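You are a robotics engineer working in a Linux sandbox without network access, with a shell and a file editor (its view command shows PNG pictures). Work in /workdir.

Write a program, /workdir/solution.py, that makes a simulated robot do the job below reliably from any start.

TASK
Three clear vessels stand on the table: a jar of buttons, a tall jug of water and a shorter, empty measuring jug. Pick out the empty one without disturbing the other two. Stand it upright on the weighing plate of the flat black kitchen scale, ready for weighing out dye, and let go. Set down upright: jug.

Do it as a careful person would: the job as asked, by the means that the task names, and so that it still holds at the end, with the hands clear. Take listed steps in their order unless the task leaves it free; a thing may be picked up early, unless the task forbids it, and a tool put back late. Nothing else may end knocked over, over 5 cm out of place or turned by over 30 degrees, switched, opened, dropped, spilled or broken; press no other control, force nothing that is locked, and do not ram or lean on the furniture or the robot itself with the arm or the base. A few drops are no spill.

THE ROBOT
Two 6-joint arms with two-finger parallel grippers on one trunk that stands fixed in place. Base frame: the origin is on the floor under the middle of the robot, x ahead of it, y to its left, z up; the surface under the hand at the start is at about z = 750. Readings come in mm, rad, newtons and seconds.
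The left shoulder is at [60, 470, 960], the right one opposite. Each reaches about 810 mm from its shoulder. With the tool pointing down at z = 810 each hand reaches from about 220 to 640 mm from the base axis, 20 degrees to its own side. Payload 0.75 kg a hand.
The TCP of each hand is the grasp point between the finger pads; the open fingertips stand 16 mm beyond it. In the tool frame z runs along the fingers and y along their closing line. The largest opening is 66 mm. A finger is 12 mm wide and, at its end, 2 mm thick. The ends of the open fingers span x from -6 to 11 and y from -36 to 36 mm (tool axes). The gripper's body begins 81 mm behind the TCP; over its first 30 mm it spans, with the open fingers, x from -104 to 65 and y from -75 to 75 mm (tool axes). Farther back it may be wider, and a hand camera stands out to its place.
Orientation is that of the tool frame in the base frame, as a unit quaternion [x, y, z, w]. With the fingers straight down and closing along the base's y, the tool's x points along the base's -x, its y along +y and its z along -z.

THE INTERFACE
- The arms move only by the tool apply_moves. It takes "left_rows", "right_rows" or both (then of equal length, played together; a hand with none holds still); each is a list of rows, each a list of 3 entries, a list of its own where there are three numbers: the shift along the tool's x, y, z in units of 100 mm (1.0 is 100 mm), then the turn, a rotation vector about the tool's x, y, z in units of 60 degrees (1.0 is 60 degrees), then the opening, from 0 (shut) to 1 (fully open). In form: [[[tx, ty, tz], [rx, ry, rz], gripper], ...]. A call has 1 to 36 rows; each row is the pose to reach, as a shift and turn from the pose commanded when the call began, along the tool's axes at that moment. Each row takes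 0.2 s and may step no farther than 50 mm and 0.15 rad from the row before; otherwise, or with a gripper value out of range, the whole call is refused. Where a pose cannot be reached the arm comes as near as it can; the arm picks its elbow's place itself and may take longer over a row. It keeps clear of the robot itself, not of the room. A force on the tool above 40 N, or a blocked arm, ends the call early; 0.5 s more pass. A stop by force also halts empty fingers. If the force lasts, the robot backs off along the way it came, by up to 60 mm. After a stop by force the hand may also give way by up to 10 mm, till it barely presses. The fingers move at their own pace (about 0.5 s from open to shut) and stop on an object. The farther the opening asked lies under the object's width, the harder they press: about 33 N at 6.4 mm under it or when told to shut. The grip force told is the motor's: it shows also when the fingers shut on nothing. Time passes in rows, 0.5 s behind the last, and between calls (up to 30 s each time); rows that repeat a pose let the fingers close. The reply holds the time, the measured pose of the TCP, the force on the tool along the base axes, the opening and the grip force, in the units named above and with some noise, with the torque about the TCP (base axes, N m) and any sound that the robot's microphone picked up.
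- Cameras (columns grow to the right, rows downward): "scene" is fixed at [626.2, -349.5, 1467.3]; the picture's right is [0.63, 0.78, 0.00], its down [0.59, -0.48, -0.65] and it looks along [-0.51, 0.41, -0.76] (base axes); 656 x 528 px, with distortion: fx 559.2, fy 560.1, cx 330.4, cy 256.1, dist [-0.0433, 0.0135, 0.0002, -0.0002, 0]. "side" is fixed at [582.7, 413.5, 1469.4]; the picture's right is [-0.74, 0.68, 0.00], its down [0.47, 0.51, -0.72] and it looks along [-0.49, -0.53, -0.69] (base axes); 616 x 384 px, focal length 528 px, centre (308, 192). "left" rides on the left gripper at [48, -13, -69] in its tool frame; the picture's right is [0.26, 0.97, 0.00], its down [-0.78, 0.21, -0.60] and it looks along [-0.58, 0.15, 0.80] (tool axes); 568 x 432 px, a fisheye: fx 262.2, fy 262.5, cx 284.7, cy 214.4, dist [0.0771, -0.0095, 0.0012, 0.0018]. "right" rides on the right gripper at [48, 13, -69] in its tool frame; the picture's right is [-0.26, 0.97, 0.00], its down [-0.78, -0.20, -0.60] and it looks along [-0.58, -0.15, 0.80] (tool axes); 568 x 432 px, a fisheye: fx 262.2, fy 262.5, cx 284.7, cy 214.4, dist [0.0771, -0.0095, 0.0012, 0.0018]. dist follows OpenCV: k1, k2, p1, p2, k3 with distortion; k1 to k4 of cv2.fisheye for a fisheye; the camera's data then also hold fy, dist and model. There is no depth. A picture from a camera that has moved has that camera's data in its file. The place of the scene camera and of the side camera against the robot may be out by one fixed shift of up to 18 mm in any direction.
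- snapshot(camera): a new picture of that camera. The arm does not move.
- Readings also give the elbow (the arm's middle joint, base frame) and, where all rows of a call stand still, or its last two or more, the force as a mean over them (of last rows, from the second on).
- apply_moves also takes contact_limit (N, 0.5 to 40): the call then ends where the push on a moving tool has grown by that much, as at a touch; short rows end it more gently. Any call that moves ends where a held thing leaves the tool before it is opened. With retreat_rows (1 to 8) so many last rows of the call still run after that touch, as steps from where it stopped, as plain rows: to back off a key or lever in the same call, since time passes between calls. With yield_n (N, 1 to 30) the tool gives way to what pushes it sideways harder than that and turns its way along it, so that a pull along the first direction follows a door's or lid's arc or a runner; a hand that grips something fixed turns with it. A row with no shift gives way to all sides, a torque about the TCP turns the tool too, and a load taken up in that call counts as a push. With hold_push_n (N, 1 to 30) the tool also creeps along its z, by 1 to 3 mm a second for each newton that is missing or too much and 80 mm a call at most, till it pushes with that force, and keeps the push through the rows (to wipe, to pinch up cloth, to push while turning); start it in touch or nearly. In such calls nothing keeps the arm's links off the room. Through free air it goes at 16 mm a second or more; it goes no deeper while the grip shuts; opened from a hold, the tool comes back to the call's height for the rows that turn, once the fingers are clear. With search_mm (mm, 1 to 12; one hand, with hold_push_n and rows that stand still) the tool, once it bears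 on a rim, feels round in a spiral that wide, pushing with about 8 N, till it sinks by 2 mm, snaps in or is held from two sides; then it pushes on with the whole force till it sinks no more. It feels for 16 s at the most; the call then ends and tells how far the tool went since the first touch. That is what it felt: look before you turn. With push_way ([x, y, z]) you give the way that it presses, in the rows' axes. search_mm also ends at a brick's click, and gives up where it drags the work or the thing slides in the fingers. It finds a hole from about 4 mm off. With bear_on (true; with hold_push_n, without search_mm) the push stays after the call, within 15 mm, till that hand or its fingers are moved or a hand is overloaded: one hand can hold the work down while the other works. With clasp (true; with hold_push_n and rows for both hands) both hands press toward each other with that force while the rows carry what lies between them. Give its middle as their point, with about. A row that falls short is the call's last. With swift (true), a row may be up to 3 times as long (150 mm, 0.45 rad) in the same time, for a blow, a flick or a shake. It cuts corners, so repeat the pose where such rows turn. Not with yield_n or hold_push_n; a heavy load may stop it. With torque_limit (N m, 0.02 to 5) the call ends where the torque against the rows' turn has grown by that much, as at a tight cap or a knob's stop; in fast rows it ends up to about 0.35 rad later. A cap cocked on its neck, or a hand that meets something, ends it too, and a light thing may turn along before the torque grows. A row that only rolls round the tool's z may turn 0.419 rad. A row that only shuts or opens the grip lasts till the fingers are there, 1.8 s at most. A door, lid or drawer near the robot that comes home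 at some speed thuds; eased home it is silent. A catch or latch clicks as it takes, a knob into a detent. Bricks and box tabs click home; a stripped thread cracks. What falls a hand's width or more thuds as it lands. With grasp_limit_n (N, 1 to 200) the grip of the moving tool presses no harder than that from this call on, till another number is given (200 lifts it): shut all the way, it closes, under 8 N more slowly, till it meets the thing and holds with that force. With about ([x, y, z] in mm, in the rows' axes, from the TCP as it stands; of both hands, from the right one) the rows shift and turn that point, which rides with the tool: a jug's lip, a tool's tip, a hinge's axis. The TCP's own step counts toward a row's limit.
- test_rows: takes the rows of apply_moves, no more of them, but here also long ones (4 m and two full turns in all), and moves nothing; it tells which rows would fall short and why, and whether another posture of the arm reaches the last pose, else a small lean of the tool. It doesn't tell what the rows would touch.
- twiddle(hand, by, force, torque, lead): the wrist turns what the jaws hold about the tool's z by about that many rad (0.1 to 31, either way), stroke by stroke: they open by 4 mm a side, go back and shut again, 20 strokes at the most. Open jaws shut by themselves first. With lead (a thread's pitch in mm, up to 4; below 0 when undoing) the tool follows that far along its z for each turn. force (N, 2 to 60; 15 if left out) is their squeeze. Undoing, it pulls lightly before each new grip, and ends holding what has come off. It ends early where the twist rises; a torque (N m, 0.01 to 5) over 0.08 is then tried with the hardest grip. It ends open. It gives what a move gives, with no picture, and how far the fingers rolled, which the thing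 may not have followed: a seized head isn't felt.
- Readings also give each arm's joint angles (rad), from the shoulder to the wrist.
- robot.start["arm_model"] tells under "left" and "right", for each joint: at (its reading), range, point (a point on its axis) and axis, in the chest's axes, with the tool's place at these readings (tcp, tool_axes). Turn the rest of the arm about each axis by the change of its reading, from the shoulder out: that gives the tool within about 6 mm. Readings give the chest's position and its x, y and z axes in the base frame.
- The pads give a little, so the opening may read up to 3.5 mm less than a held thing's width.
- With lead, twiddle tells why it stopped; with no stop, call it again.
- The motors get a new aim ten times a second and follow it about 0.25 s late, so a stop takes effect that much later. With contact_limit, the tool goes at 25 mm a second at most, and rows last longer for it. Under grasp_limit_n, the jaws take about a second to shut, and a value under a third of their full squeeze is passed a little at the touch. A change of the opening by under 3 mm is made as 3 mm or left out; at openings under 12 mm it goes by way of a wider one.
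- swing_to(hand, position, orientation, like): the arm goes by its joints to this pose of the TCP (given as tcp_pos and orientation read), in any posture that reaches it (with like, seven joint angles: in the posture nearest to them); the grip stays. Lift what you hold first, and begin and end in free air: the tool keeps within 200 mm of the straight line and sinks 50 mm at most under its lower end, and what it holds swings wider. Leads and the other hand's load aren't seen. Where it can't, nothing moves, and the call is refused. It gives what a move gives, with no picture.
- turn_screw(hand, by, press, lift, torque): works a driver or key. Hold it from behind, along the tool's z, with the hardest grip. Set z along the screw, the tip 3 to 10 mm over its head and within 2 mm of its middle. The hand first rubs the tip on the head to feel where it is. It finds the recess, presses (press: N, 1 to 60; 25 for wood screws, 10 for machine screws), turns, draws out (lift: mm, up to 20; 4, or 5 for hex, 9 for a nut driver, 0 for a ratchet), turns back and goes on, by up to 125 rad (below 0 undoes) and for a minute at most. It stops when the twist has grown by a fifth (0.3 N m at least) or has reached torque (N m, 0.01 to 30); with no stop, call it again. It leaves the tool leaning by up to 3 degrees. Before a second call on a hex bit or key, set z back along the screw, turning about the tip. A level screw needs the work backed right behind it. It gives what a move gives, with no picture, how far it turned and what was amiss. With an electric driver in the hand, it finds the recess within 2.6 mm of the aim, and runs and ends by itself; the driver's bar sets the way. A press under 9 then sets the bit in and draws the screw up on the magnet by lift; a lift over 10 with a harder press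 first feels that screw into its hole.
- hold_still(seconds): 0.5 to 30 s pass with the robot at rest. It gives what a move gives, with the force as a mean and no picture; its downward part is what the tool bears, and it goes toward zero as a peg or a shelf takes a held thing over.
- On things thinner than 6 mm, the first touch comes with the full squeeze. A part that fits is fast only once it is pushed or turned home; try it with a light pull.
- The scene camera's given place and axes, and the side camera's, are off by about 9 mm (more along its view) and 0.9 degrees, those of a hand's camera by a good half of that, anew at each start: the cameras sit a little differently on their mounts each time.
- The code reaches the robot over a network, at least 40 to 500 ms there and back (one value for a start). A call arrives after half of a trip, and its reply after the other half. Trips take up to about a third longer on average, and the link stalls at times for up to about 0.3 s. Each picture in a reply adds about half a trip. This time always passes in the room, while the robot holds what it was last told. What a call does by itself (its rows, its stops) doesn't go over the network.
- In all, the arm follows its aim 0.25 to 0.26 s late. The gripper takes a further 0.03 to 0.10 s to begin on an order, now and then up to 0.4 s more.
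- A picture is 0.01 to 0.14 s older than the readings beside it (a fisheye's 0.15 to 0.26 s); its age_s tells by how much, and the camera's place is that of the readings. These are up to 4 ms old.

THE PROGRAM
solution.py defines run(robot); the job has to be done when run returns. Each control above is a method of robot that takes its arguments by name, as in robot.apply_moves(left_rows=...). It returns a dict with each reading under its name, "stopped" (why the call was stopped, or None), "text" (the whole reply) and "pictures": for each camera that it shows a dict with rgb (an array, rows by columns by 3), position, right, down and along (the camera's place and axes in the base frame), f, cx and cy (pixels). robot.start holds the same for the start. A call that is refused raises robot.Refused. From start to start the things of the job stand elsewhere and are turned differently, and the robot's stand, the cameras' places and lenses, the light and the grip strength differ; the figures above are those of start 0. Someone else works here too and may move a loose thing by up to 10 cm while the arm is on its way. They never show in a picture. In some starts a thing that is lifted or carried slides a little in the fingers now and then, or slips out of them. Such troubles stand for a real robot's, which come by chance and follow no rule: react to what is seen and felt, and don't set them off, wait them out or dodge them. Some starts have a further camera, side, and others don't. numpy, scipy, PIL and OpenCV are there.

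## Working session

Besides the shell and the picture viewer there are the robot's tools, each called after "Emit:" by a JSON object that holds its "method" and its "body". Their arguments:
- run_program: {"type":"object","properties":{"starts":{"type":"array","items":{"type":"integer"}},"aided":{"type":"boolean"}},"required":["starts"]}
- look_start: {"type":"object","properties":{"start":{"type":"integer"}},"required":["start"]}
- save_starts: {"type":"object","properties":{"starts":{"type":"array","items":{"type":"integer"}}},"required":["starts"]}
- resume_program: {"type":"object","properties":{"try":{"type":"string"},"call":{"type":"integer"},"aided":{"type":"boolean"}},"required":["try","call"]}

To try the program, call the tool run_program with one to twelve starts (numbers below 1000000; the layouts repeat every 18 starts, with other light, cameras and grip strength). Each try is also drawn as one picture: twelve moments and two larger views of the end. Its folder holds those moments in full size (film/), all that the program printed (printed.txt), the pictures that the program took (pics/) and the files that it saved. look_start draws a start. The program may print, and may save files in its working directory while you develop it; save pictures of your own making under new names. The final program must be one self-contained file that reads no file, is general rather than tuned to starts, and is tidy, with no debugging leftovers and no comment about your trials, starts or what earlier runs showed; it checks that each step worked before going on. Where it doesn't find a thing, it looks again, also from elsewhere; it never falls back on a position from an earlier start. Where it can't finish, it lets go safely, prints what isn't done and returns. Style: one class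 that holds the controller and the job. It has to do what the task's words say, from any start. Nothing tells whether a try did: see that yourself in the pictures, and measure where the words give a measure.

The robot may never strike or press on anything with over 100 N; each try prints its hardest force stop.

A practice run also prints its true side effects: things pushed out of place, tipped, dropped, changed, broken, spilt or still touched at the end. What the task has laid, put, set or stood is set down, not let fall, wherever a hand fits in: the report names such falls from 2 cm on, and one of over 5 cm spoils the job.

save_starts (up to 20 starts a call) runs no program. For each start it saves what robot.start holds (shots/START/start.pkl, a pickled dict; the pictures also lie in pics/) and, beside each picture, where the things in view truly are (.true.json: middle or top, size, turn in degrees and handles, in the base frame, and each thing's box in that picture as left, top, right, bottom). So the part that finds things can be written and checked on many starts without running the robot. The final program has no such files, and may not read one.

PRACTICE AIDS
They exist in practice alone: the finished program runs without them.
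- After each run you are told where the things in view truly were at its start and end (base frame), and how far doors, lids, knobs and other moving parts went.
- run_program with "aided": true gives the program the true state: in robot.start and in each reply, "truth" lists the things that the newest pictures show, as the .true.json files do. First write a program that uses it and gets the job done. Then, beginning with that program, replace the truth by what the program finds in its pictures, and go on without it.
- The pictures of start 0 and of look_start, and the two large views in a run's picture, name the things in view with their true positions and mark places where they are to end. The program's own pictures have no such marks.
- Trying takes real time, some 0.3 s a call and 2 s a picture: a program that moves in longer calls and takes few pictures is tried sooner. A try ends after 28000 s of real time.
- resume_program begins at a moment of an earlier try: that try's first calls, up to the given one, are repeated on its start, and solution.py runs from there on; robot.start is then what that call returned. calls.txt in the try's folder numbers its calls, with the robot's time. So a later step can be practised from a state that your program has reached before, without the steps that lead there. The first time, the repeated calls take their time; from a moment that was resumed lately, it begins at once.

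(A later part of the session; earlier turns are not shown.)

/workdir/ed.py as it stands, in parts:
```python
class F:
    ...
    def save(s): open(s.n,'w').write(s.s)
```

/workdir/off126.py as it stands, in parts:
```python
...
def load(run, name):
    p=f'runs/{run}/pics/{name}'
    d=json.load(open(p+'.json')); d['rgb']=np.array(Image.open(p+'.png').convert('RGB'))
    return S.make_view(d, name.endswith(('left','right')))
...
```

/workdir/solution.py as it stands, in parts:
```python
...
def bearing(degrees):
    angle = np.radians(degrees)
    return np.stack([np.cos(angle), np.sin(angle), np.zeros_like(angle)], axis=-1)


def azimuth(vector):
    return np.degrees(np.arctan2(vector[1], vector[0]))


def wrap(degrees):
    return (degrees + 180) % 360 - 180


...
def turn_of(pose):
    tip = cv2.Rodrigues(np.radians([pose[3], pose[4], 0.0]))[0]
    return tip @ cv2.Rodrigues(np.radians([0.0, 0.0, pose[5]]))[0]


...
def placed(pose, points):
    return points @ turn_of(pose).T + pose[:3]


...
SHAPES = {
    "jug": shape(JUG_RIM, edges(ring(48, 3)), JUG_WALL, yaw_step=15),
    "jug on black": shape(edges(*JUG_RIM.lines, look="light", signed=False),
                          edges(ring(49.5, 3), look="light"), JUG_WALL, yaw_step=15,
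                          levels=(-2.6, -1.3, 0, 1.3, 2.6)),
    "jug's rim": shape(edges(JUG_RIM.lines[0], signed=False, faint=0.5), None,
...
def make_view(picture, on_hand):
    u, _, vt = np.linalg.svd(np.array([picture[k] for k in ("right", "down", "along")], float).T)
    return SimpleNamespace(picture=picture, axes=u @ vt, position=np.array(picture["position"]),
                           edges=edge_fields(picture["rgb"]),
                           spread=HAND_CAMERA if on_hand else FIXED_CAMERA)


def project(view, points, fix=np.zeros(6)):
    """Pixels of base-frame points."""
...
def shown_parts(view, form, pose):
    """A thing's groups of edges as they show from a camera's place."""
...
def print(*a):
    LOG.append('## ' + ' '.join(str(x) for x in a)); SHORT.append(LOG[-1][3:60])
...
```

Emit:
{"method": "run_program", "body": {"starts": [222,224,225,226,229,230,231,232,233,234], "aided": true}}

```text
start 222: the program ran to its end; ended at 81 s after 45 calls; force stops 0; side effects: dye jug tipped; dye jug was dropped, not set down; picture: runs/021_start222/film.png
truly, at the start (base frame, mm): dye jug middle [335.0, 247.0, 822.0], turned 177.0 degrees; kitchen scale pan top [338.0, -140.0, 768.0], turned -90.0 degrees; lid middle [340.0, 40.0, 917.0], turned -90.0 degrees; button jar middle [340.0, 40.0, 832.0], turned -90.0 degrees; button middle [328.0, 19.0, 757.0], turned -160.0 degrees; kitchen scale middle [320.0, -140.0, 759.0], turned -90.0 degrees; water jug middle [364.0, 420.0, 855.0], turned 0.0 degrees; button middle [316.0, 40.0, 757.0], turned 150.0 degrees; button middle [352.0, 19.0, 757.0], turned -110.0 degrees; row counter reset key middle [459.0, 180.0, 771.0], slid to -0.0 (shut 0.0, open 2.0); button middle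 [328.0, 61.0, 757.0], turned 100.0 degrees; row counter count key middle [459.0, 214.0, 771.0], slid to -0.0 (shut 0.0, open 2.0); button middle [340.0, 40.0, 757.0], turned 0.0 degrees; button middle [352.0, 61.0, 757.0], turned 50.0 degrees; button middle [365.0, 40.0, 757.0], turned -60.0 degrees; kitchen scale tare button middle [234.0, -195.0, 769.0], slid to -0.0 (shut 0.0, open 2.0)
truly, at the end (base frame, mm): dye jug middle [329.0, 166.0, 798.0], turned 106.0 degrees; kitchen scale pan top [338.0, -140.0, 768.0], turned -90.0 degrees; lid middle [340.0, 40.0, 917.0], turned -90.0 degrees; warp beam middle [533.0, -238.0, 764.0], turned to -0.0 degrees (shut 0.0, open -14.0); button jar middle [340.0, 40.0, 832.0], turned -90.0 degrees; kitchen scale middle [320.0, -140.0, 759.0], turned -90.0 degrees; kitchen scale tare button middle [234.0, -195.0, 769.0], slid to -0.0 (shut 0.0, open 2.0); water jug middle [364.0, 420.0, 855.0], turned 0.0 degrees; grooved heddle bar middle [633.0, -263.0, 781.0], turned 166.0 degrees; button middle [327.0, 61.0, 757.0], turned 100.0 degrees; button middle [352.0, 61.0, 757.0], turned 50.0 degrees; row counter count key middle [460.0, 213.0, 771.0], slid to -0.0 (shut 0.0, open 2.0); row counter reset key middle [461.0, 179.0, 771.0], slid to -0.0 (shut 0.0, open 2.0); button middle [315.0, 40.0, 757.0], turned 150.0 degrees; button middle [340.0, 40.0, 757.0], turned 0.0 degrees; button middle [364.0, 40.0, 757.0], turned -60.0 degrees
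truly, parts that move: row counter reset key slides from 0 (shut) to 2 (open) mm: -0 at the start, -0 to -0 on the way, -0 at the end; row counter count key slides from 0 (shut) to 2 (open) mm: -0 at the start, -0 to -0 on the way, -0 at the end; kitchen scale tare button slides from 0 (shut) to 2 (open) mm: -0 at the start, -0 to -0 on the way, -0 at the end; warp beam turns from 0 (shut) to -14 (open) degrees: -0 at the start, -0 to -0 on the way, -0 at the end
open k1 lift 85 at [402. 158. 977.] -> [329.0, 166.0, 798.0] t86

start 224: the program ran to its end; ended at 168 s after 105 calls; force stops 0; side effects: dye jug was dropped, not set down; picture: runs/021_start224/film.png
truly, at the start (base frame, mm): dye jug middle [291.0, 232.0, 822.0], turned 89.0 degrees; kitchen scale pan top [388.0, -140.0, 768.0], turned -90.0 degrees; water jug middle [414.0, 420.0, 855.0], turned 0.0 degrees; lid middle [390.0, 40.0, 917.0], turned -90.0 degrees; kitchen scale middle [370.0, -140.0, 759.0], turned -90.0 degrees; kitchen scale tare button middle [284.0, -195.0, 769.0], slid to -0.0 (shut 0.0, open 2.0); button jar middle [390.0, 40.0, 832.0], turned -90.0 degrees; row counter count key middle [509.0, 214.0, 771.0], slid to -0.0 (shut 0.0, open 2.0); red yarn sample card middle [530.0, 390.0, 751.0], turned -92.0 degrees; button middle [402.0, 19.0, 757.0], turned -110.0 degrees; button middle [378.0, 19.0, 757.0], turned -160.0 degrees; row counter reset key middle [509.0, 180.0, 771.0], slid to -0.0 (shut 0.0, open 2.0); row counter middle [520.0, 200.0, 759.0], turned -90.0 degrees; knot of waste yarn middle [609.0, 328.0, 757.0]; button middle [390.0, 40.0, 757.0], turned 0.0 degrees; button middle [415.0, 40.0, 757.0], turned -60.0 degrees
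truly, at the end (base frame, mm): dye jug middle [243.0, 106.0, 822.0], turned 91.0 degrees; kitchen scale pan top [388.0, -140.0, 768.0], turned -90.0 degrees; lid middle [390.0, 40.0, 917.0], turned -90.0 degrees; warp beam middle [583.0, -238.0, 764.0], turned to -0.0 degrees (shut 0.0, open -14.0); button jar middle [390.0, 40.0, 832.0], turned -90.0 degrees; kitchen scale middle [370.0, -140.0, 759.0], turned -90.0 degrees; kitchen scale tare button middle [284.0, -195.0, 769.0], slid to -0.0 (shut 0.0, open 2.0); button middle [366.0, 40.0, 757.0], turned 150.0 degrees; button middle [378.0, 61.0, 757.0], turned 100.0 degrees; grooved heddle bar middle [683.0, -263.0, 781.0], turned 166.0 degrees; button middle [378.0, 19.0, 757.0], turned -160.0 degrees; button middle [390.0, 40.0, 757.0], turned 0.0 degrees; button middle [402.0, 61.0, 757.0], turned 50.0 degrees; button middle [402.0, 19.0, 757.0], turned -110.0 degrees; button middle [415.0, 40.0, 757.0], turned -60.0 degrees; warp thread middle [726.0, -306.0, 773.0]
truly, parts that move: kitchen scale tare button slides from 0 (shut) to 2 (open) mm: -0 at the start, -0 to -0 on the way, -0 at the end; row counter count key slides from 0 (shut) to 2 (open) mm: -0 at the start, -0 to -0 on the way, -0 at the end; row counter reset key slides from 0 (shut) to 2 (open) mm: -0 at the start, -0 to -0 on the way, -0 at the end; warp beam turns from 0 (shut) to -14 (open) degrees: -0 at the start, -0 to -0 on the way, -0 at the end; warp beam wing nut turns from 0 (shut) to 180 (open) degrees: 0 at the start, 0 to 0 on the way, 0 at the end
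open k0 lift 85 at [241. 188. 963.] -> [267.0, 189.0, 822.0] t0 / weak k0 lift 85 at [226. 140. 963.] -> [257.0, 149.0, 822.0] t0 / open k0 lift 85 at [207. 106. 964.] -> [243.0, 106.0, 822.0] t0 / the fingers did not get down over the rim / the fingers did not get down over the rim

start 225: the program ran to its end; ended at 169 s after 124 calls; force stops 0; side effects: dye jug was dropped, not set down; picture: runs/021_start225/film.png
truly, at the start (base frame, mm): dye jug middle [290.0, 204.0, 822.0], turned 72.0 degrees; kitchen scale pan top [338.0, -140.0, 768.0], turned -90.0 degrees; lid middle [340.0, 40.0, 917.0], turned -90.0 degrees; button jar middle [340.0, 40.0, 832.0], turned -90.0 degrees; kitchen scale middle [320.0, -140.0, 759.0], turned -90.0 degrees; kitchen scale tare button middle [234.0, -195.0, 769.0], slid to -0.0 (shut 0.0, open 2.0); button middle [352.0, 19.0, 757.0], turned -110.0 degrees; button middle [328.0, 19.0, 757.0], turned -160.0 degrees; button middle [340.0, 40.0, 757.0], turned 0.0 degrees; button middle [365.0, 40.0, 757.0], turned -60.0 degrees; button middle [316.0, 40.0, 757.0], turned 150.0 degrees; button middle [352.0, 61.0, 757.0], turned 50.0 degrees; button middle [328.0, 61.0, 757.0], turned 100.0 degrees; warp beam middle [533.0, -238.0, 764.0], turned to -0.0 degrees (shut 0.0, open -14.0); warp beam wing nut middle [576.0, -69.0, 764.0], turned to 0.0 degrees (shut 0.0, open 180.0); row counter reset key middle [459.0, 180.0, 771.0], slid to -0.0 (shut 0.0, open 2.0)
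truly, at the end (base frame, mm): dye jug middle [278.0, 165.0, 822.0], turned 54.0 degrees; kitchen scale pan top [338.0, -140.0, 768.0], turned -90.0 degrees; lid middle [343.0, 37.0, 917.0], turned -92.0 degrees; water jug middle [364.0, 420.0, 855.0], turned 0.0 degrees; warp beam middle [533.0, -238.0, 764.0], turned to -0.0 degrees (shut 0.0, open -14.0); kitchen scale middle [320.0, -140.0, 759.0], turned -90.0 degrees; button jar middle [343.0, 37.0, 832.0], turned -92.0 degrees; kitchen scale tare button middle [234.0, -195.0, 769.0], slid to -0.0 (shut 0.0, open 2.0); grooved heddle bar middle [633.0, -263.0, 781.0], turned 166.0 degrees; row counter count key middle [459.0, 214.0, 771.0], slid to -0.0 (shut 0.0, open 2.0); row counter reset key middle [459.0, 180.0, 771.0], slid to -0.0 (shut 0.0, open 2.0); button middle [330.0, 60.0, 757.0], turned 99.0 degrees; button middle [354.0, 60.0, 757.0], turned 49.0 degrees; button middle [317.0, 39.0, 757.0], turned 149.0 degrees; row counter middle [470.0, 200.0, 759.0], turned -90.0 degrees; button middle [342.0, 39.0, 757.0], turned -1.0 degrees
truly, parts that move: kitchen scale tare button slides from 0 (shut) to 2 (open) mm: -0 at the start, -0 to -0 on the way, -0 at the end; warp beam turns from 0 (shut) to -14 (open) degrees: -0 at the start, -0 to -0 on the way, -0 at the end; warp beam wing nut turns from 0 (shut) to 180 (open) degrees: 0 at the start, 0 to 0 on the way, 0 at the end; row counter reset key slides from 0 (shut) to 2 (open) mm: -0 at the start, -0 to -0 on the way, -0 at the end; row counter count key slides from 0 (shut) to 2 (open) mm: -0 at the start, -0 to -0 on the way, -0 at the end
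open k1 lift 85 at [297. 203. 971.] -> [316.0, 200.0, 822.0] t0 / open k0 lift 85 at [263. 170. 964.] -> [287.0, 155.0, 822.0] t0 / weak k0 lift 85 at [225. 141. 954.] -> [301.0, 143.0, 825.0] t4 / open k1 lift 85 at [272. 210. 968.] -> [309.0, 199.0, 822.0] t0 / open k0 lift 85 at [248. 189. 965.] -> [278.0, 165.0, 822.0] t0

start 226: the program ran to its end; ended at 215 s after 126 calls; force stops 0; side effects: dye jug tipped; dye jug was dropped, not set down; picture: runs/021_start226/film.png
truly, at the start (base frame, mm): dye jug middle [279.0, 284.0, 822.0], turned 78.0 degrees; kitchen scale pan top [388.0, -90.0, 768.0], turned -90.0 degrees; lid middle [390.0, 90.0, 917.0], turned -90.0 degrees; button jar middle [390.0, 90.0, 832.0], turned -90.0 degrees; kitchen scale middle [370.0, -90.0, 759.0], turned -90.0 degrees; kitchen scale tare button middle [284.0, -145.0, 769.0], slid to -0.0 (shut 0.0, open 2.0); button middle [378.0, 69.0, 757.0], turned -160.0 degrees; button middle [402.0, 69.0, 757.0], turned -110.0 degrees; button middle [366.0, 90.0, 757.0], turned 150.0 degrees; button middle [390.0, 90.0, 757.0], turned 0.0 degrees; button middle [414.0, 90.0, 757.0], turned -60.0 degrees; button middle [378.0, 111.0, 757.0], turned 100.0 degrees; button middle [402.0, 111.0, 757.0], turned 50.0 degrees; water jug middle [414.0, 470.0, 855.0], turned 0.0 degrees; warp beam middle [583.0, -188.0, 764.0], turned to -0.0 degrees (shut 0.0, open -14.0); warp beam wing nut middle [626.0, -19.0, 764.0], turned to 0.0 degrees (shut 0.0, open 180.0)
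truly, at the end (base frame, mm): dye jug middle [372.0, 302.0, 798.0], turned 65.0 degrees; kitchen scale pan top [388.0, -90.0, 768.0], turned -90.0 degrees; lid middle [389.0, 89.0, 917.0], turned -89.0 degrees; warp beam middle [583.0, -188.0, 764.0], turned to -0.0 degrees (shut 0.0, open -14.0); kitchen scale middle [370.0, -90.0, 759.0], turned -90.0 degrees; button jar middle [389.0, 89.0, 832.0], turned -89.0 degrees; kitchen scale tare button middle [284.0, -145.0, 769.0], slid to -0.0 (shut 0.0, open 2.0); water jug middle [414.0, 470.0, 855.0], turned 0.0 degrees; grooved heddle bar middle [683.0, -212.0, 781.0], turned 166.0 degrees; button middle [377.0, 111.0, 757.0], turned 101.0 degrees; button middle [402.0, 111.0, 757.0], turned 51.0 degrees; button middle [365.0, 89.0, 757.0], turned 151.0 degrees; row counter reset key middle [515.0, 232.0, 771.0], slid to -0.0 (shut 0.0, open 2.0); button middle [390.0, 90.0, 757.0], turned 1.0 degrees; row counter count key middle [518.0, 266.0, 771.0], slid to -0.0 (shut 0.0, open 2.0); warp thread middle [726.0, -256.0, 773.0]
truly, parts that move: kitchen scale tare button slides from 0 (shut) to 2 (open) mm: -0 at the start, -0 to -0 on the way, -0 at the end; warp beam turns from 0 (shut) to -14 (open) degrees: -0 at the start, -0 to -0 on the way, -0 at the end; warp beam wing nut turns from 0 (shut) to 180 (open) degrees: 0 at the start, 0 to 0 on the way, 0 at the end; row counter reset key slides from 0 (shut) to 2 (open) mm: -0 at the start, -0 to -0 on the way, -0 at the end; row counter count key slides from 0 (shut) to 2 (open) mm: -0 at the start, -0 to -0 on the way, -0 at the end
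open k0 lift 85 at [221. 258. 961.] -> [261.0, 250.0, 822.0] t0 / the fingers shut on nothing / open k1 lift 85 at [376. 244. 971.] -> [421.0, 242.0, 822.0] t0 / open k0 lift 85 at [364. 215. 964.] -> [409.0, 212.0, 823.0] t2 / open k1 lift 85 at [420. 229. 976.] -> [372.0, 302.0, 798.0] t86

start 229: the program ran to its end; ended at 66 s after 43 calls; force stops 0; side effects: dye jug tipped; dye jug was dropped, not set down; picture: runs/021_start229/film.png
truly, at the start (base frame, mm): dye jug middle [274.0, 245.0, 822.0], turned -20.0 degrees; kitchen scale pan top [338.0, -140.0, 768.0], turned -90.0 degrees; lid middle [340.0, 40.0, 917.0], turned -90.0 degrees; button jar middle [340.0, 40.0, 832.0], turned -90.0 degrees; button middle [328.0, 19.0, 757.0], turned -160.0 degrees; button middle [316.0, 40.0, 757.0], turned 150.0 degrees; kitchen scale middle [320.0, -140.0, 759.0], turned -90.0 degrees; button middle [352.0, 19.0, 757.0], turned -110.0 degrees; button middle [340.0, 40.0, 757.0], turned 0.0 degrees; button middle [328.0, 61.0, 757.0], turned 100.0 degrees; button middle [365.0, 40.0, 757.0], turned -60.0 degrees; button middle [352.0, 61.0, 757.0], turned 50.0 degrees; water jug middle [364.0, 420.0, 855.0], turned 0.0 degrees; kitchen scale tare button middle [234.0, -195.0, 769.0], slid to -0.0 (shut 0.0, open 2.0); row counter count key middle [459.0, 214.0, 771.0], slid to -0.0 (shut 0.0, open 2.0); row counter reset key middle [459.0, 180.0, 771.0], slid to -0.0 (shut 0.0, open 2.0)
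truly, at the end (base frame, mm): dye jug middle [319.0, 170.0, 829.0], turned -20.0 degrees; kitchen scale pan top [338.0, -140.0, 768.0], turned -90.0 degrees; lid middle [340.0, 40.0, 917.0], turned -90.0 degrees; warp beam middle [533.0, -238.0, 764.0], turned to -0.0 degrees (shut 0.0, open -14.0); button jar middle [340.0, 40.0, 832.0], turned -90.0 degrees; kitchen scale middle [320.0, -140.0, 759.0], turned -90.0 degrees; kitchen scale tare button middle [234.0, -195.0, 769.0], slid to -0.0 (shut 0.0, open 2.0); water jug middle [364.0, 420.0, 855.0], turned 0.0 degrees; grooved heddle bar middle [633.0, -263.0, 781.0], turned 166.0 degrees; button middle [328.0, 61.0, 757.0], turned 100.0 degrees; button middle [316.0, 40.0, 757.0], turned 150.0 degrees; button middle [352.0, 61.0, 757.0], turned 50.0 degrees; button middle [340.0, 40.0, 757.0], turned 0.0 degrees; row counter reset key middle [459.0, 180.0, 771.0], slid to -0.0 (shut 0.0, open 2.0); row counter count key middle [459.0, 214.0, 771.0], slid to -0.0 (shut 0.0, open 2.0); button middle [328.0, 19.0, 757.0], turned -160.0 degrees
truly, parts that move: kitchen scale tare button slides from 0 (shut) to 2 (open) mm: -0 at the start, -0 to -0 on the way, -0 at the end; row counter count key slides from 0 (shut) to 2 (open) mm: -0 at the start, -0 to -0 on the way, -0 at the end; row counter reset key slides from 0 (shut) to 2 (open) mm: -0 at the start, -0 to -0 on the way, -0 at the end; warp beam wing nut turns from 0 (shut) to 180 (open) degrees: 0 at the start, 0 to 0 on the way, 0 at the end; warp beam turns from 0 (shut) to -14 (open) degrees: -0 at the start, -0 to -0 on the way, -0 at the end
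open k0 lift 85 at [246. 195. 964.] -> [319.0, 170.0, 829.0] t37

start 230: the program ran to its end; ended at 105 s after 59 calls; force stops 0; side effects: dye jug tipped; picture: runs/021_start230/film.png
truly, at the start (base frame, mm): dye jug middle [345.0, 279.0, 822.0], turned -60.0 degrees; kitchen scale pan top [388.0, -90.0, 768.0], turned -90.0 degrees; lid middle [390.0, 90.0, 917.0], turned -90.0 degrees; water jug middle [414.0, 470.0, 855.0], turned 0.0 degrees; button jar middle [390.0, 90.0, 832.0], turned -90.0 degrees; kitchen scale middle [370.0, -90.0, 759.0], turned -90.0 degrees; button middle [378.0, 69.0, 757.0], turned -160.0 degrees; button middle [402.0, 69.0, 757.0], turned -110.0 degrees; kitchen scale tare button middle [284.0, -145.0, 769.0], slid to -0.0 (shut 0.0, open 2.0); button middle [366.0, 90.0, 757.0], turned 150.0 degrees; button middle [390.0, 90.0, 757.0], turned 0.0 degrees; button middle [414.0, 90.0, 757.0], turned -60.0 degrees; button middle [378.0, 111.0, 757.0], turned 100.0 degrees; button middle [402.0, 111.0, 757.0], turned 50.0 degrees; row counter count key middle [509.0, 264.0, 771.0], slid to -0.0 (shut 0.0, open 2.0); red yarn sample card middle [530.0, 440.0, 751.0], turned -92.0 degrees
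truly, at the end (base frame, mm): dye jug middle [381.0, 216.0, 816.0], turned -43.0 degrees; kitchen scale pan top [388.0, -90.0, 768.0], turned -90.0 degrees; lid middle [390.0, 90.0, 917.0], turned -89.0 degrees; warp beam middle [583.0, -188.0, 764.0], turned to -0.0 degrees (shut 0.0, open -14.0); kitchen scale middle [370.0, -90.0, 759.0], turned -90.0 degrees; button jar middle [390.0, 90.0, 832.0], turned -89.0 degrees; kitchen scale tare button middle [284.0, -145.0, 769.0], slid to -0.0 (shut 0.0, open 2.0); grooved heddle bar middle [683.0, -212.0, 781.0], turned 166.0 degrees; water jug middle [414.0, 470.0, 855.0], turned 0.0 degrees; button middle [377.0, 111.0, 757.0], turned 101.0 degrees; button middle [402.0, 111.0, 757.0], turned 51.0 degrees; button middle [365.0, 90.0, 757.0], turned 151.0 degrees; warp thread middle [726.0, -256.0, 773.0]; warp thread middle [727.0, -250.0, 773.0]; warp thread middle [728.0, -246.0, 773.0]; warp thread middle [730.0, -240.0, 773.0]
truly, parts that move: kitchen scale tare button slides from 0 (shut) to 2 (open) mm: -0 at the start, -0 to -0 on the way, -0 at the end; row counter count key slides from 0 (shut) to 2 (open) mm: -0 at the start, -0 to -0 on the way, -0 at the end; warp beam wing nut turns from 0 (shut) to 180 (open) degrees: 0 at the start, 0 to 0 on the way, 0 at the end; warp beam turns from 0 (shut) to -14 (open) degrees: -0 at the start, -0 to -0 on the way, -0 at the end; row counter reset key slides from 0 (shut) to 2 (open) mm: -0 at the start, -0 to -0 on the way, -0 at the end
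the fingers shut on nothing / open k1 lift 85 at [433. 220. 974.] -> [381.0, 216.0, 816.0] t86

start 231: the program ran to its end; ended at 171 s after 130 calls; force stops 0; side effects: none; picture: runs/021_start231/film.png
truly, at the start (base frame, mm): dye jug middle [374.0, 198.0, 822.0], turned -177.0 degrees; kitchen scale pan top [388.0, -140.0, 768.0], turned -90.0 degrees; lid middle [390.0, 40.0, 917.0], turned -90.0 degrees; button jar middle [390.0, 40.0, 832.0], turned -90.0 degrees; kitchen scale middle [370.0, -140.0, 759.0], turned -90.0 degrees; kitchen scale tare button middle [284.0, -195.0, 769.0], slid to -0.0 (shut 0.0, open 2.0); row counter reset key middle [509.0, 180.0, 771.0], slid to -0.0 (shut 0.0, open 2.0); button middle [378.0, 61.0, 757.0], turned 100.0 degrees; button middle [402.0, 61.0, 757.0], turned 50.0 degrees; row counter count key middle [509.0, 214.0, 771.0], slid to -0.0 (shut 0.0, open 2.0); button middle [390.0, 40.0, 757.0], turned 0.0 degrees; button middle [366.0, 40.0, 757.0], turned 150.0 degrees; button middle [414.0, 40.0, 757.0], turned -60.0 degrees; row counter middle [520.0, 200.0, 759.0], turned -90.0 degrees; button middle [378.0, 19.0, 757.0], turned -160.0 degrees; button middle [402.0, 19.0, 757.0], turned -110.0 degrees
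truly, at the end (base frame, mm): dye jug middle [564.0, -16.0, 822.0], turned 121.0 degrees; kitchen scale pan top [388.0, -140.0, 768.0], turned -90.0 degrees; lid middle [390.0, 40.0, 917.0], turned -90.0 degrees; button jar middle [390.0, 40.0, 832.0], turned -90.0 degrees; warp beam middle [583.0, -238.0, 764.0], turned to -0.0 degrees (shut 0.0, open -14.0); warp beam wing nut middle [626.0, -69.0, 764.0], turned to 0.0 degrees (shut 0.0, open 180.0); button middle [402.0, 19.0, 757.0], turned -110.0 degrees; button middle [414.0, 40.0, 757.0], turned -60.0 degrees; kitchen scale middle [370.0, -140.0, 759.0], turned -90.0 degrees; kitchen scale tare button middle [284.0, -195.0, 769.0], slid to -0.0 (shut 0.0, open 2.0); button middle [390.0, 40.0, 757.0], turned 0.0 degrees; button middle [378.0, 19.0, 757.0], turned -160.0 degrees; button middle [402.0, 61.0, 757.0], turned 50.0 degrees; button middle [366.0, 40.0, 757.0], turned 150.0 degrees; button middle [378.0, 61.0, 757.0], turned 100.0 degrees; grooved heddle bar middle [683.0, -262.0, 781.0], turned 166.0 degrees
truly, parts that move: kitchen scale tare button slides from 0 (shut) to 2 (open) mm: -0 at the start, -0 to -0 on the way, -0 at the end; row counter reset key slides from 0 (shut) to 2 (open) mm: -0 at the start, -0 to -0 on the way, -0 at the end; row counter count key slides from 0 (shut) to 2 (open) mm: -0 at the start, -0 to -0 on the way, -0 at the end; warp beam turns from 0 (shut) to -14 (open) degrees: -0 at the start, -0 to -0 on the way, -0 at the end; warp beam wing nut turns from 0 (shut) to 180 (open) degrees: 0 at the start, 0 to 0 on the way, 0 at the end
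open k0 lift 85 at [339. 228. 963.] -> [338.0, 203.0, 822.0] t0 / open k1 lift 85 at [398. 192. 967.] -> [423.0, 195.0, 822.0] t0 / open k2 lift 85 at [528.  94. 959.] -> [537.0, 80.0, 822.0] t0 / open k0 lift 55 at [566.  15. 919.] -> [554.0, 34.0, 822.0] t0 / open k0 lift 55 at [563. -34. 940.] -> [564.0, -16.0, 822.0] t0

start 232: the program ran to its end; ended at 101 s after 65 calls; force stops 0; side effects: dye jug tipped; dye jug was dropped, not set down; picture: runs/021_start232/film.png
truly, at the start (base frame, mm): dye jug middle [251.0, 241.0, 822.0], turned -91.0 degrees; kitchen scale pan top [388.0, -140.0, 768.0], turned -90.0 degrees; lid middle [390.0, 40.0, 917.0], turned -90.0 degrees; water jug middle [414.0, 420.0, 855.0], turned 0.0 degrees; button jar middle [390.0, 40.0, 832.0], turned -90.0 degrees; kitchen scale middle [370.0, -140.0, 759.0], turned -90.0 degrees; row counter count key middle [509.0, 214.0, 771.0], slid to -0.0 (shut 0.0, open 2.0); button middle [378.0, 19.0, 757.0], turned -160.0 degrees; button middle [402.0, 19.0, 757.0], turned -110.0 degrees; row counter reset key middle [509.0, 180.0, 771.0], slid to -0.0 (shut 0.0, open 2.0); button middle [366.0, 40.0, 757.0], turned 150.0 degrees; kitchen scale tare button middle [284.0, -195.0, 769.0], slid to -0.0 (shut 0.0, open 2.0); row counter middle [520.0, 200.0, 759.0], turned -90.0 degrees; button middle [390.0, 40.0, 757.0], turned 0.0 degrees; red yarn sample card middle [530.0, 390.0, 751.0], turned -92.0 degrees; button middle [415.0, 40.0, 757.0], turned -60.0 degrees
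truly, at the end (base frame, mm): dye jug middle [301.0, 208.0, 812.0], turned -91.0 degrees; kitchen scale pan top [388.0, -140.0, 768.0], turned -90.0 degrees; warp beam middle [583.0, -238.0, 764.0], turned to -0.0 degrees (shut 0.0, open -14.0); kitchen scale middle [370.0, -140.0, 759.0], turned -90.0 degrees; kitchen scale tare button middle [284.0, -195.0, 769.0], slid to -0.0 (shut 0.0, open 2.0); lid middle [390.0, 40.0, 917.0], turned -90.0 degrees; grooved heddle bar middle [683.0, -263.0, 781.0], turned 166.0 degrees; warp thread middle [726.0, -306.0, 773.0]; warp thread middle [727.0, -300.0, 773.0]; warp thread middle [728.0, -296.0, 773.0]; warp thread middle [730.0, -290.0, 773.0]; warp thread middle [729.0, -312.0, 773.0]; warp thread middle [731.0, -285.0, 773.0]; warp thread middle [733.0, -280.0, 773.0]; warp thread middle [734.0, -275.0, 773.0]; warp thread middle [732.0, -319.0, 773.0]
truly, parts that move: row counter count key slides from 0 (shut) to 2 (open) mm: -0 at the start, -0 to -0 on the way, -0 at the end; row counter reset key slides from 0 (shut) to 2 (open) mm: -0 at the start, -0 to -0 on the way, -0 at the end; kitchen scale tare button slides from 0 (shut) to 2 (open) mm: -0 at the start, -0 to -0 on the way, -0 at the end; warp beam wing nut turns from 0 (shut) to 180 (open) degrees: 0 at the start, 0 to 0 on the way, 0 at the end; warp beam turns from 0 (shut) to -14 (open) degrees: -0 at the start, -0 to -0 on the way, -0 at the end
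open k0 lift 85 at [197. 235. 961.] -> [224.0, 214.0, 822.0] t0 / open k0 lift 85 at [174. 232. 961.] -> [301.0, 208.0, 812.0] t86

start 233: the program ran to its end; ended at 194 s after 138 calls; force stops 0; side effects: dye jug tipped; picture: runs/021_start233/film.png
truly, at the start (base frame, mm): dye jug middle [298.0, 234.0, 822.0], turned -23.0 degrees; kitchen scale pan top [338.0, -140.0, 768.0], turned -90.0 degrees; lid middle [340.0, 40.0, 917.0], turned -90.0 degrees; button jar middle [340.0, 40.0, 832.0], turned -90.0 degrees; kitchen scale middle [320.0, -140.0, 759.0], turned -90.0 degrees; button middle [352.0, 19.0, 757.0], turned -110.0 degrees; button middle [328.0, 19.0, 757.0], turned -160.0 degrees; button middle [340.0, 40.0, 757.0], turned 0.0 degrees; water jug middle [364.0, 420.0, 855.0], turned 0.0 degrees; button middle [365.0, 40.0, 757.0], turned -60.0 degrees; button middle [316.0, 40.0, 757.0], turned 150.0 degrees; kitchen scale tare button middle [234.0, -195.0, 769.0], slid to -0.0 (shut 0.0, open 2.0); button middle [352.0, 61.0, 757.0], turned 50.0 degrees; button middle [328.0, 61.0, 757.0], turned 100.0 degrees; row counter count key middle [459.0, 214.0, 771.0], slid to -0.0 (shut 0.0, open 2.0); row counter reset key middle [459.0, 180.0, 771.0], slid to -0.0 (shut 0.0, open 2.0)
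truly, at the end (base frame, mm): dye jug middle [308.0, 148.0, 817.0], turned -39.0 degrees; kitchen scale pan top [338.0, -140.0, 768.0], turned -90.0 degrees; lid middle [332.0, 27.0, 917.0], turned -83.0 degrees; warp beam middle [533.0, -238.0, 764.0], turned to -0.0 degrees (shut 0.0, open -14.0); kitchen scale middle [320.0, -140.0, 759.0], turned -90.0 degrees; kitchen scale tare button middle [234.0, -195.0, 769.0], slid to -0.0 (shut 0.0, open 2.0); button jar middle [332.0, 27.0, 832.0], turned -83.0 degrees; water jug middle [364.0, 420.0, 855.0], turned 0.0 degrees; grooved heddle bar middle [633.0, -263.0, 781.0], turned 166.0 degrees; row counter count key middle [461.0, 214.0, 771.0], slid to -0.0 (shut 0.0, open 2.0); row counter reset key middle [461.0, 180.0, 771.0], slid to -0.0 (shut 0.0, open 2.0); button middle [318.0, 48.0, 757.0], turned 107.0 degrees; button middle [341.0, 50.0, 757.0], turned 57.0 degrees; warp thread middle [676.0, -306.0, 773.0]; warp thread middle [677.0, -300.0, 773.0]; warp thread middle [678.0, -296.0, 773.0]
truly, parts that move: kitchen scale tare button slides from 0 (shut) to 2 (open) mm: -0 at the start, -0 to -0 on the way, -0 at the end; row counter count key slides from 0 (shut) to 2 (open) mm: -0 at the start, -0 to -0 on the way, -0 at the end; row counter reset key slides from 0 (shut) to 2 (open) mm: -0 at the start, -0 to -0 on the way, -0 at the end; warp beam wing nut turns from 0 (shut) to 180 (open) degrees: 0 at the start, 0 to 0 on the way, 0 at the end; warp beam turns from 0 (shut) to -14 (open) degrees: -0 at the start, -0 to -0 on the way, -0 at the end
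weak k0 lift 85 at [266. 187. 952.] -> [274.0, 161.0, 822.0] t0 / open k2 lift 85 at [345. 189. 966.] -> [390.0, 176.0, 822.0] t0 / open k0 lift 85 at [341. 152. 965.] -> [365.0, 143.0, 822.0] t0 / open k0 lift 85 at [310. 124. 965.] -> [349.0, 132.0, 822.0] t0 / open k1 lift 85 at [366. 178. 967.] -> [308.0, 148.0, 817.0] t86

start 234: the program ran to its end; ended at 168 s after 125 calls; force stops 0; side effects: none; picture: runs/021_start234/film.png
truly, at the start (base frame, mm): dye jug middle [281.0, 172.0, 822.0], turned -177.0 degrees; kitchen scale pan top [338.0, -140.0, 768.0], turned -90.0 degrees; lid middle [340.0, 40.0, 917.0], turned -90.0 degrees; kitchen scale middle [320.0, -140.0, 759.0], turned -90.0 degrees; button jar middle [340.0, 40.0, 832.0], turned -90.0 degrees; button middle [352.0, 19.0, 757.0], turned -110.0 degrees; button middle [328.0, 19.0, 757.0], turned -160.0 degrees; kitchen scale tare button middle [234.0, -195.0, 769.0], slid to -0.0 (shut 0.0, open 2.0); warp beam middle [533.0, -238.0, 764.0], turned to -0.0 degrees (shut 0.0, open -14.0); button middle [364.0, 40.0, 757.0], turned -60.0 degrees; button middle [340.0, 40.0, 757.0], turned 0.0 degrees; row counter count key middle [459.0, 214.0, 771.0], slid to -0.0 (shut 0.0, open 2.0); row counter reset key middle [459.0, 180.0, 771.0], slid to -0.0 (shut 0.0, open 2.0); warp beam wing nut middle [576.0, -69.0, 764.0], turned to 0.0 degrees (shut 0.0, open 180.0); button middle [316.0, 40.0, 757.0], turned 150.0 degrees; button middle [352.0, 61.0, 757.0], turned 50.0 degrees
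truly, at the end (base frame, mm): dye jug middle [382.0, 148.0, 822.0], turned -149.0 degrees; kitchen scale pan top [338.0, -140.0, 768.0], turned -90.0 degrees; lid middle [340.0, 40.0, 917.0], turned -90.0 degrees; water jug middle [364.0, 420.0, 855.0], turned 0.0 degrees; warp beam middle [533.0, -238.0, 764.0], turned to -0.0 degrees (shut 0.0, open -14.0); row counter count key middle [477.0, 214.0, 771.0], slid to -0.0 (shut 0.0, open 2.0); kitchen scale middle [320.0, -140.0, 759.0], turned -90.0 degrees; kitchen scale tare button middle [234.0, -195.0, 769.0], slid to -0.0 (shut 0.0, open 2.0); row counter reset key middle [485.0, 180.0, 771.0], slid to -0.0 (shut 0.0, open 2.0); button jar middle [340.0, 40.0, 832.0], turned -90.0 degrees; row counter middle [491.0, 202.0, 759.0], turned -77.0 degrees; grooved heddle bar middle [633.0, -262.0, 781.0], turned 166.0 degrees; button middle [352.0, 61.0, 757.0], turned 50.0 degrees; button middle [327.0, 61.0, 757.0], turned 100.0 degrees; knot of waste yarn middle [559.0, 328.0, 757.0]; red yarn sample card middle [480.0, 390.0, 751.0], turned -92.0 degrees
truly, parts that move: kitchen scale tare button slides from 0 (shut) to 2 (open) mm: -0 at the start, -0 to -0 on the way, -0 at the end; warp beam turns from 0 (shut) to -14 (open) degrees: -0 at the start, -0 to -0 on the way, -0 at the end; row counter count key slides from 0 (shut) to 2 (open) mm: -0 at the start, -0 to -0 on the way, -0 at the end; row counter reset key slides from 0 (shut) to 2 (open) mm: -0 at the start, -0 to -0 on the way, -0 at the end; warp beam wing nut turns from 0 (shut) to 180 (open) degrees: 0 at the start, 0 to 0 on the way, 0 at the end
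open k2 lift 85 at [360. 199. 967.] -> [380.0, 180.0, 822.0] t0 / open k0 lift 70 at [342. 213. 948.] -> [358.0, 180.0, 822.0] t0 / open k0 lift 70 at [322. 216. 948.] -> [344.0, 174.0, 822.0] t0 / open k1 lift 70 at [378. 206. 960.] -> [407.0, 177.0, 822.0] t0 / open k0 lift 85 at [362. 202. 965.] -> [382.0, 148.0, 822.0] t0
```

```bash
cd /workdir && cp solution_v24.py solution.py && cat > fall1.py <<'E'
import pickle, glob, sys, time, numpy as np
from PIL import Image, ImageDraw
import solution_v24 as S
from solution_v24 import *
np.set_printoptions(suppress=True, precision=1, linewidth=200)
def true_pose(t):
    """foot and tip from the centre, the tilt and the handle point"""
    c=np.array(t['centre']); h=np.array(t['handles'][0]); best=None
    for d in np.arange(0,360,1.0):
        tip=t['tilt']*bearing(d)[:2]
        R=turn_of(np.r_[0,0,0,tip,0]); loc=(h-c)@R
        yaw=azimuth(loc); p=np.r_[0,0,0,tip,yaw]; M=turn_of(p)
        e=abs(loc[2]-HZ)+abs(wrap(azimuth(M[:,0])-t['yaw']))*0.5*np.hypot(*M[:2,0])
        # lowest point on the table
        foot=c-M@[14.5,0,72.5]; e+=0.3*abs(foot[2]-49.5*np.sin(np.radians(t['tilt']))-750)
        if best is None or e<best[0]: best=(e,np.r_[foot,tip,yaw])
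    return best[1]
HZ=7.
def cases():
    out=[]
    for f in sorted(glob.glob('runs/02[1-9]_start*/fallen.pkl')):
        d=pickle.load(open(f,'rb')); d['name']=f.split('/')[1]; out.append(d)
    for s in (217,218,219,220,221):
        P=pickle.load(open(f'runs/020_start{s}/log.pkl','rb')); L=open(f'runs/020_start{s}/log.txt').read().split('\n')
        k=max(i for i,l in enumerate(L) if l.startswith('DROP')); idx=[int(l.split()[1]) for l in L[k:] if l.startswith('   pic')][:5]
        t=[t for i in idx for t in P[i][1]['truth'] if t['name']=='dye jug'][0]
        lost=np.array([float(x) for x in L[k].split('[')[1].split(']')[0].split()])
        out.append(dict(name=f'020_{s}',lost=lost,truth=t,pics=[(P[i][0],P[i][1]['pictures'][P[i][0]]) for i in idx]))
    import json
    pics=[]
    for n in ['032_left','034_left','035_right','036_scene','037_side']:
        p=f'runs/018_start126/pics/{n}'; d=json.load(open(p+'.json')); d['rgb']=np.array(Image.open(p+'.png').convert('RGB')); pics.append((n[4:],d))
    out.append(dict(name='018_126',lost=np.array([249,204,949.]),pics=pics,truth={'centre': [237.0, 206.0, 841.0], 'yaw': 172.0, 'tilt': 24, 'handles': [[167.0, 215.0, 880.0]]}))
    for d in out: d['pose']=true_pose(d['truth'])
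    return out
if __name__=='__main__':
    C=cases(); rows=[]
    for d in C:
        ax=turn_of(d['pose'])[:,2]
        print(d['name'],d['lost'],d['pose'],'mouth',round(azimuth(ax)),'mid-lost',(d['pose'][:3]+72*ax-d['lost'])[:2], 'handle', turn_of(d['pose'])[:,0])
    for d in C[:6]:
        row=Image.new('RGB',(7*280,280))
        for j,(c,p) in enumerate(d['pics']):
            v=make_view(p,c in('left','right')); im=Image.fromarray(p['rgb']); dr=ImageDraw.Draw(im)
            for part in shown_parts(v,SHAPES['jug'],d['pose']):
                for l in part.lines:
                    for q in project(v,placed(d['pose'],l))[::3]: dr.point(tuple(q),fill='blue')
            m=project(v,placed(d['pose'],np.array([0,0,72.])))
            row.paste(im.crop((int(m[0]-105),int(m[1]-105),int(m[0]+105),int(m[1]+105))).resize((280,280)),(j*280,0))
        rows.append(row)
    out=Image.new('RGB',(7*280,280*len(rows)))
    for i,r in enumerate(rows): out.paste(r,(0,280*i))
    out.save('fallen.png')
E
python fall1.py
```

```text
021_start222 [402.1 157.5 976.6] [402.8 171.  799.4  20.8 -83.4 130.5] mouth -166 mid-lost [-69.   -3.9] handle [-0.2  0.9 -0.4]
021_start226 [420.1 228.7 975.8] [430.9 257.4 799.4 -39.  -76.6  89.5] mouth 153 mid-lost [-53.1  61.3] handle [ 0.4  0.8 -0.4]
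021_start229 [246.3 194.6 963.5] [281.2 209.1 778.9  29.5  22.3 -25.7] mouth -53 mid-lost [ 61.  -20.1] handle [ 0.8 -0.3 -0.5]
021_start230 [432.9 219.5 973.9] [428.1 270.6 799.6  57.5 -63.9   3.6] mouth -138 mid-lost [-58.2   3. ] handle [ 0.5 -0.4  0.8]
021_start232 [174.3 232.4 961.1] [ 228.9  217.6  798.9   -3.    85.9 -121.6] mouth 2 mid-lost [126.3 -12.3] handle [-0.  -0.8  0.6]
021_start233 [365.7 178.5 967.2] [352.4 204.8 800.4  60.8 -60.8   7.9] mouth -135 mid-lost [-64.1 -24.5] handle [ 0.5 -0.4  0.8]
020_217 [441. -99. 961.] [443.1 -91.2 761.6  -7.4  11.9 -24.3] mouth 32 mid-lost [16.9 17. ] handle [ 0.9 -0.4 -0.1]
020_218 [408. -98. 986.] [502.5 -91.5 825.8 -17.9  84.1  53.1] mouth 12 mid-lost [164.7  21.4] handle [-0.1  0.7 -0.8]
020_219 [425.  76. 975.] [425.3 107.9 763.4  14.   -7.8 -31. ] mouth -119 mid-lost [-9.4 14.6] handle [ 0.9 -0.5 -0. ]
020_220 [414. 118. 960.] [ 505.5   86.7  798.7   75.9   40.4 -140.9] mouth -62 mid-lost [125.2 -94.7] handle [-0.9 -0.5 -0.2]
020_221 [495. 143. 947.] [520.2 115.  799.4  85.9   4.5 -23.4] mouth -87 mid-lost [ 29.  -99.7] handle [ 0.9  0.  -0.4]
018_126 [249. 204. 949.] [221.3 210.4 768.9   5.   23.5 172.1] mouth -12 mid-lost [0.9 0.3] handle [-0.9  0.1  0.4]
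```

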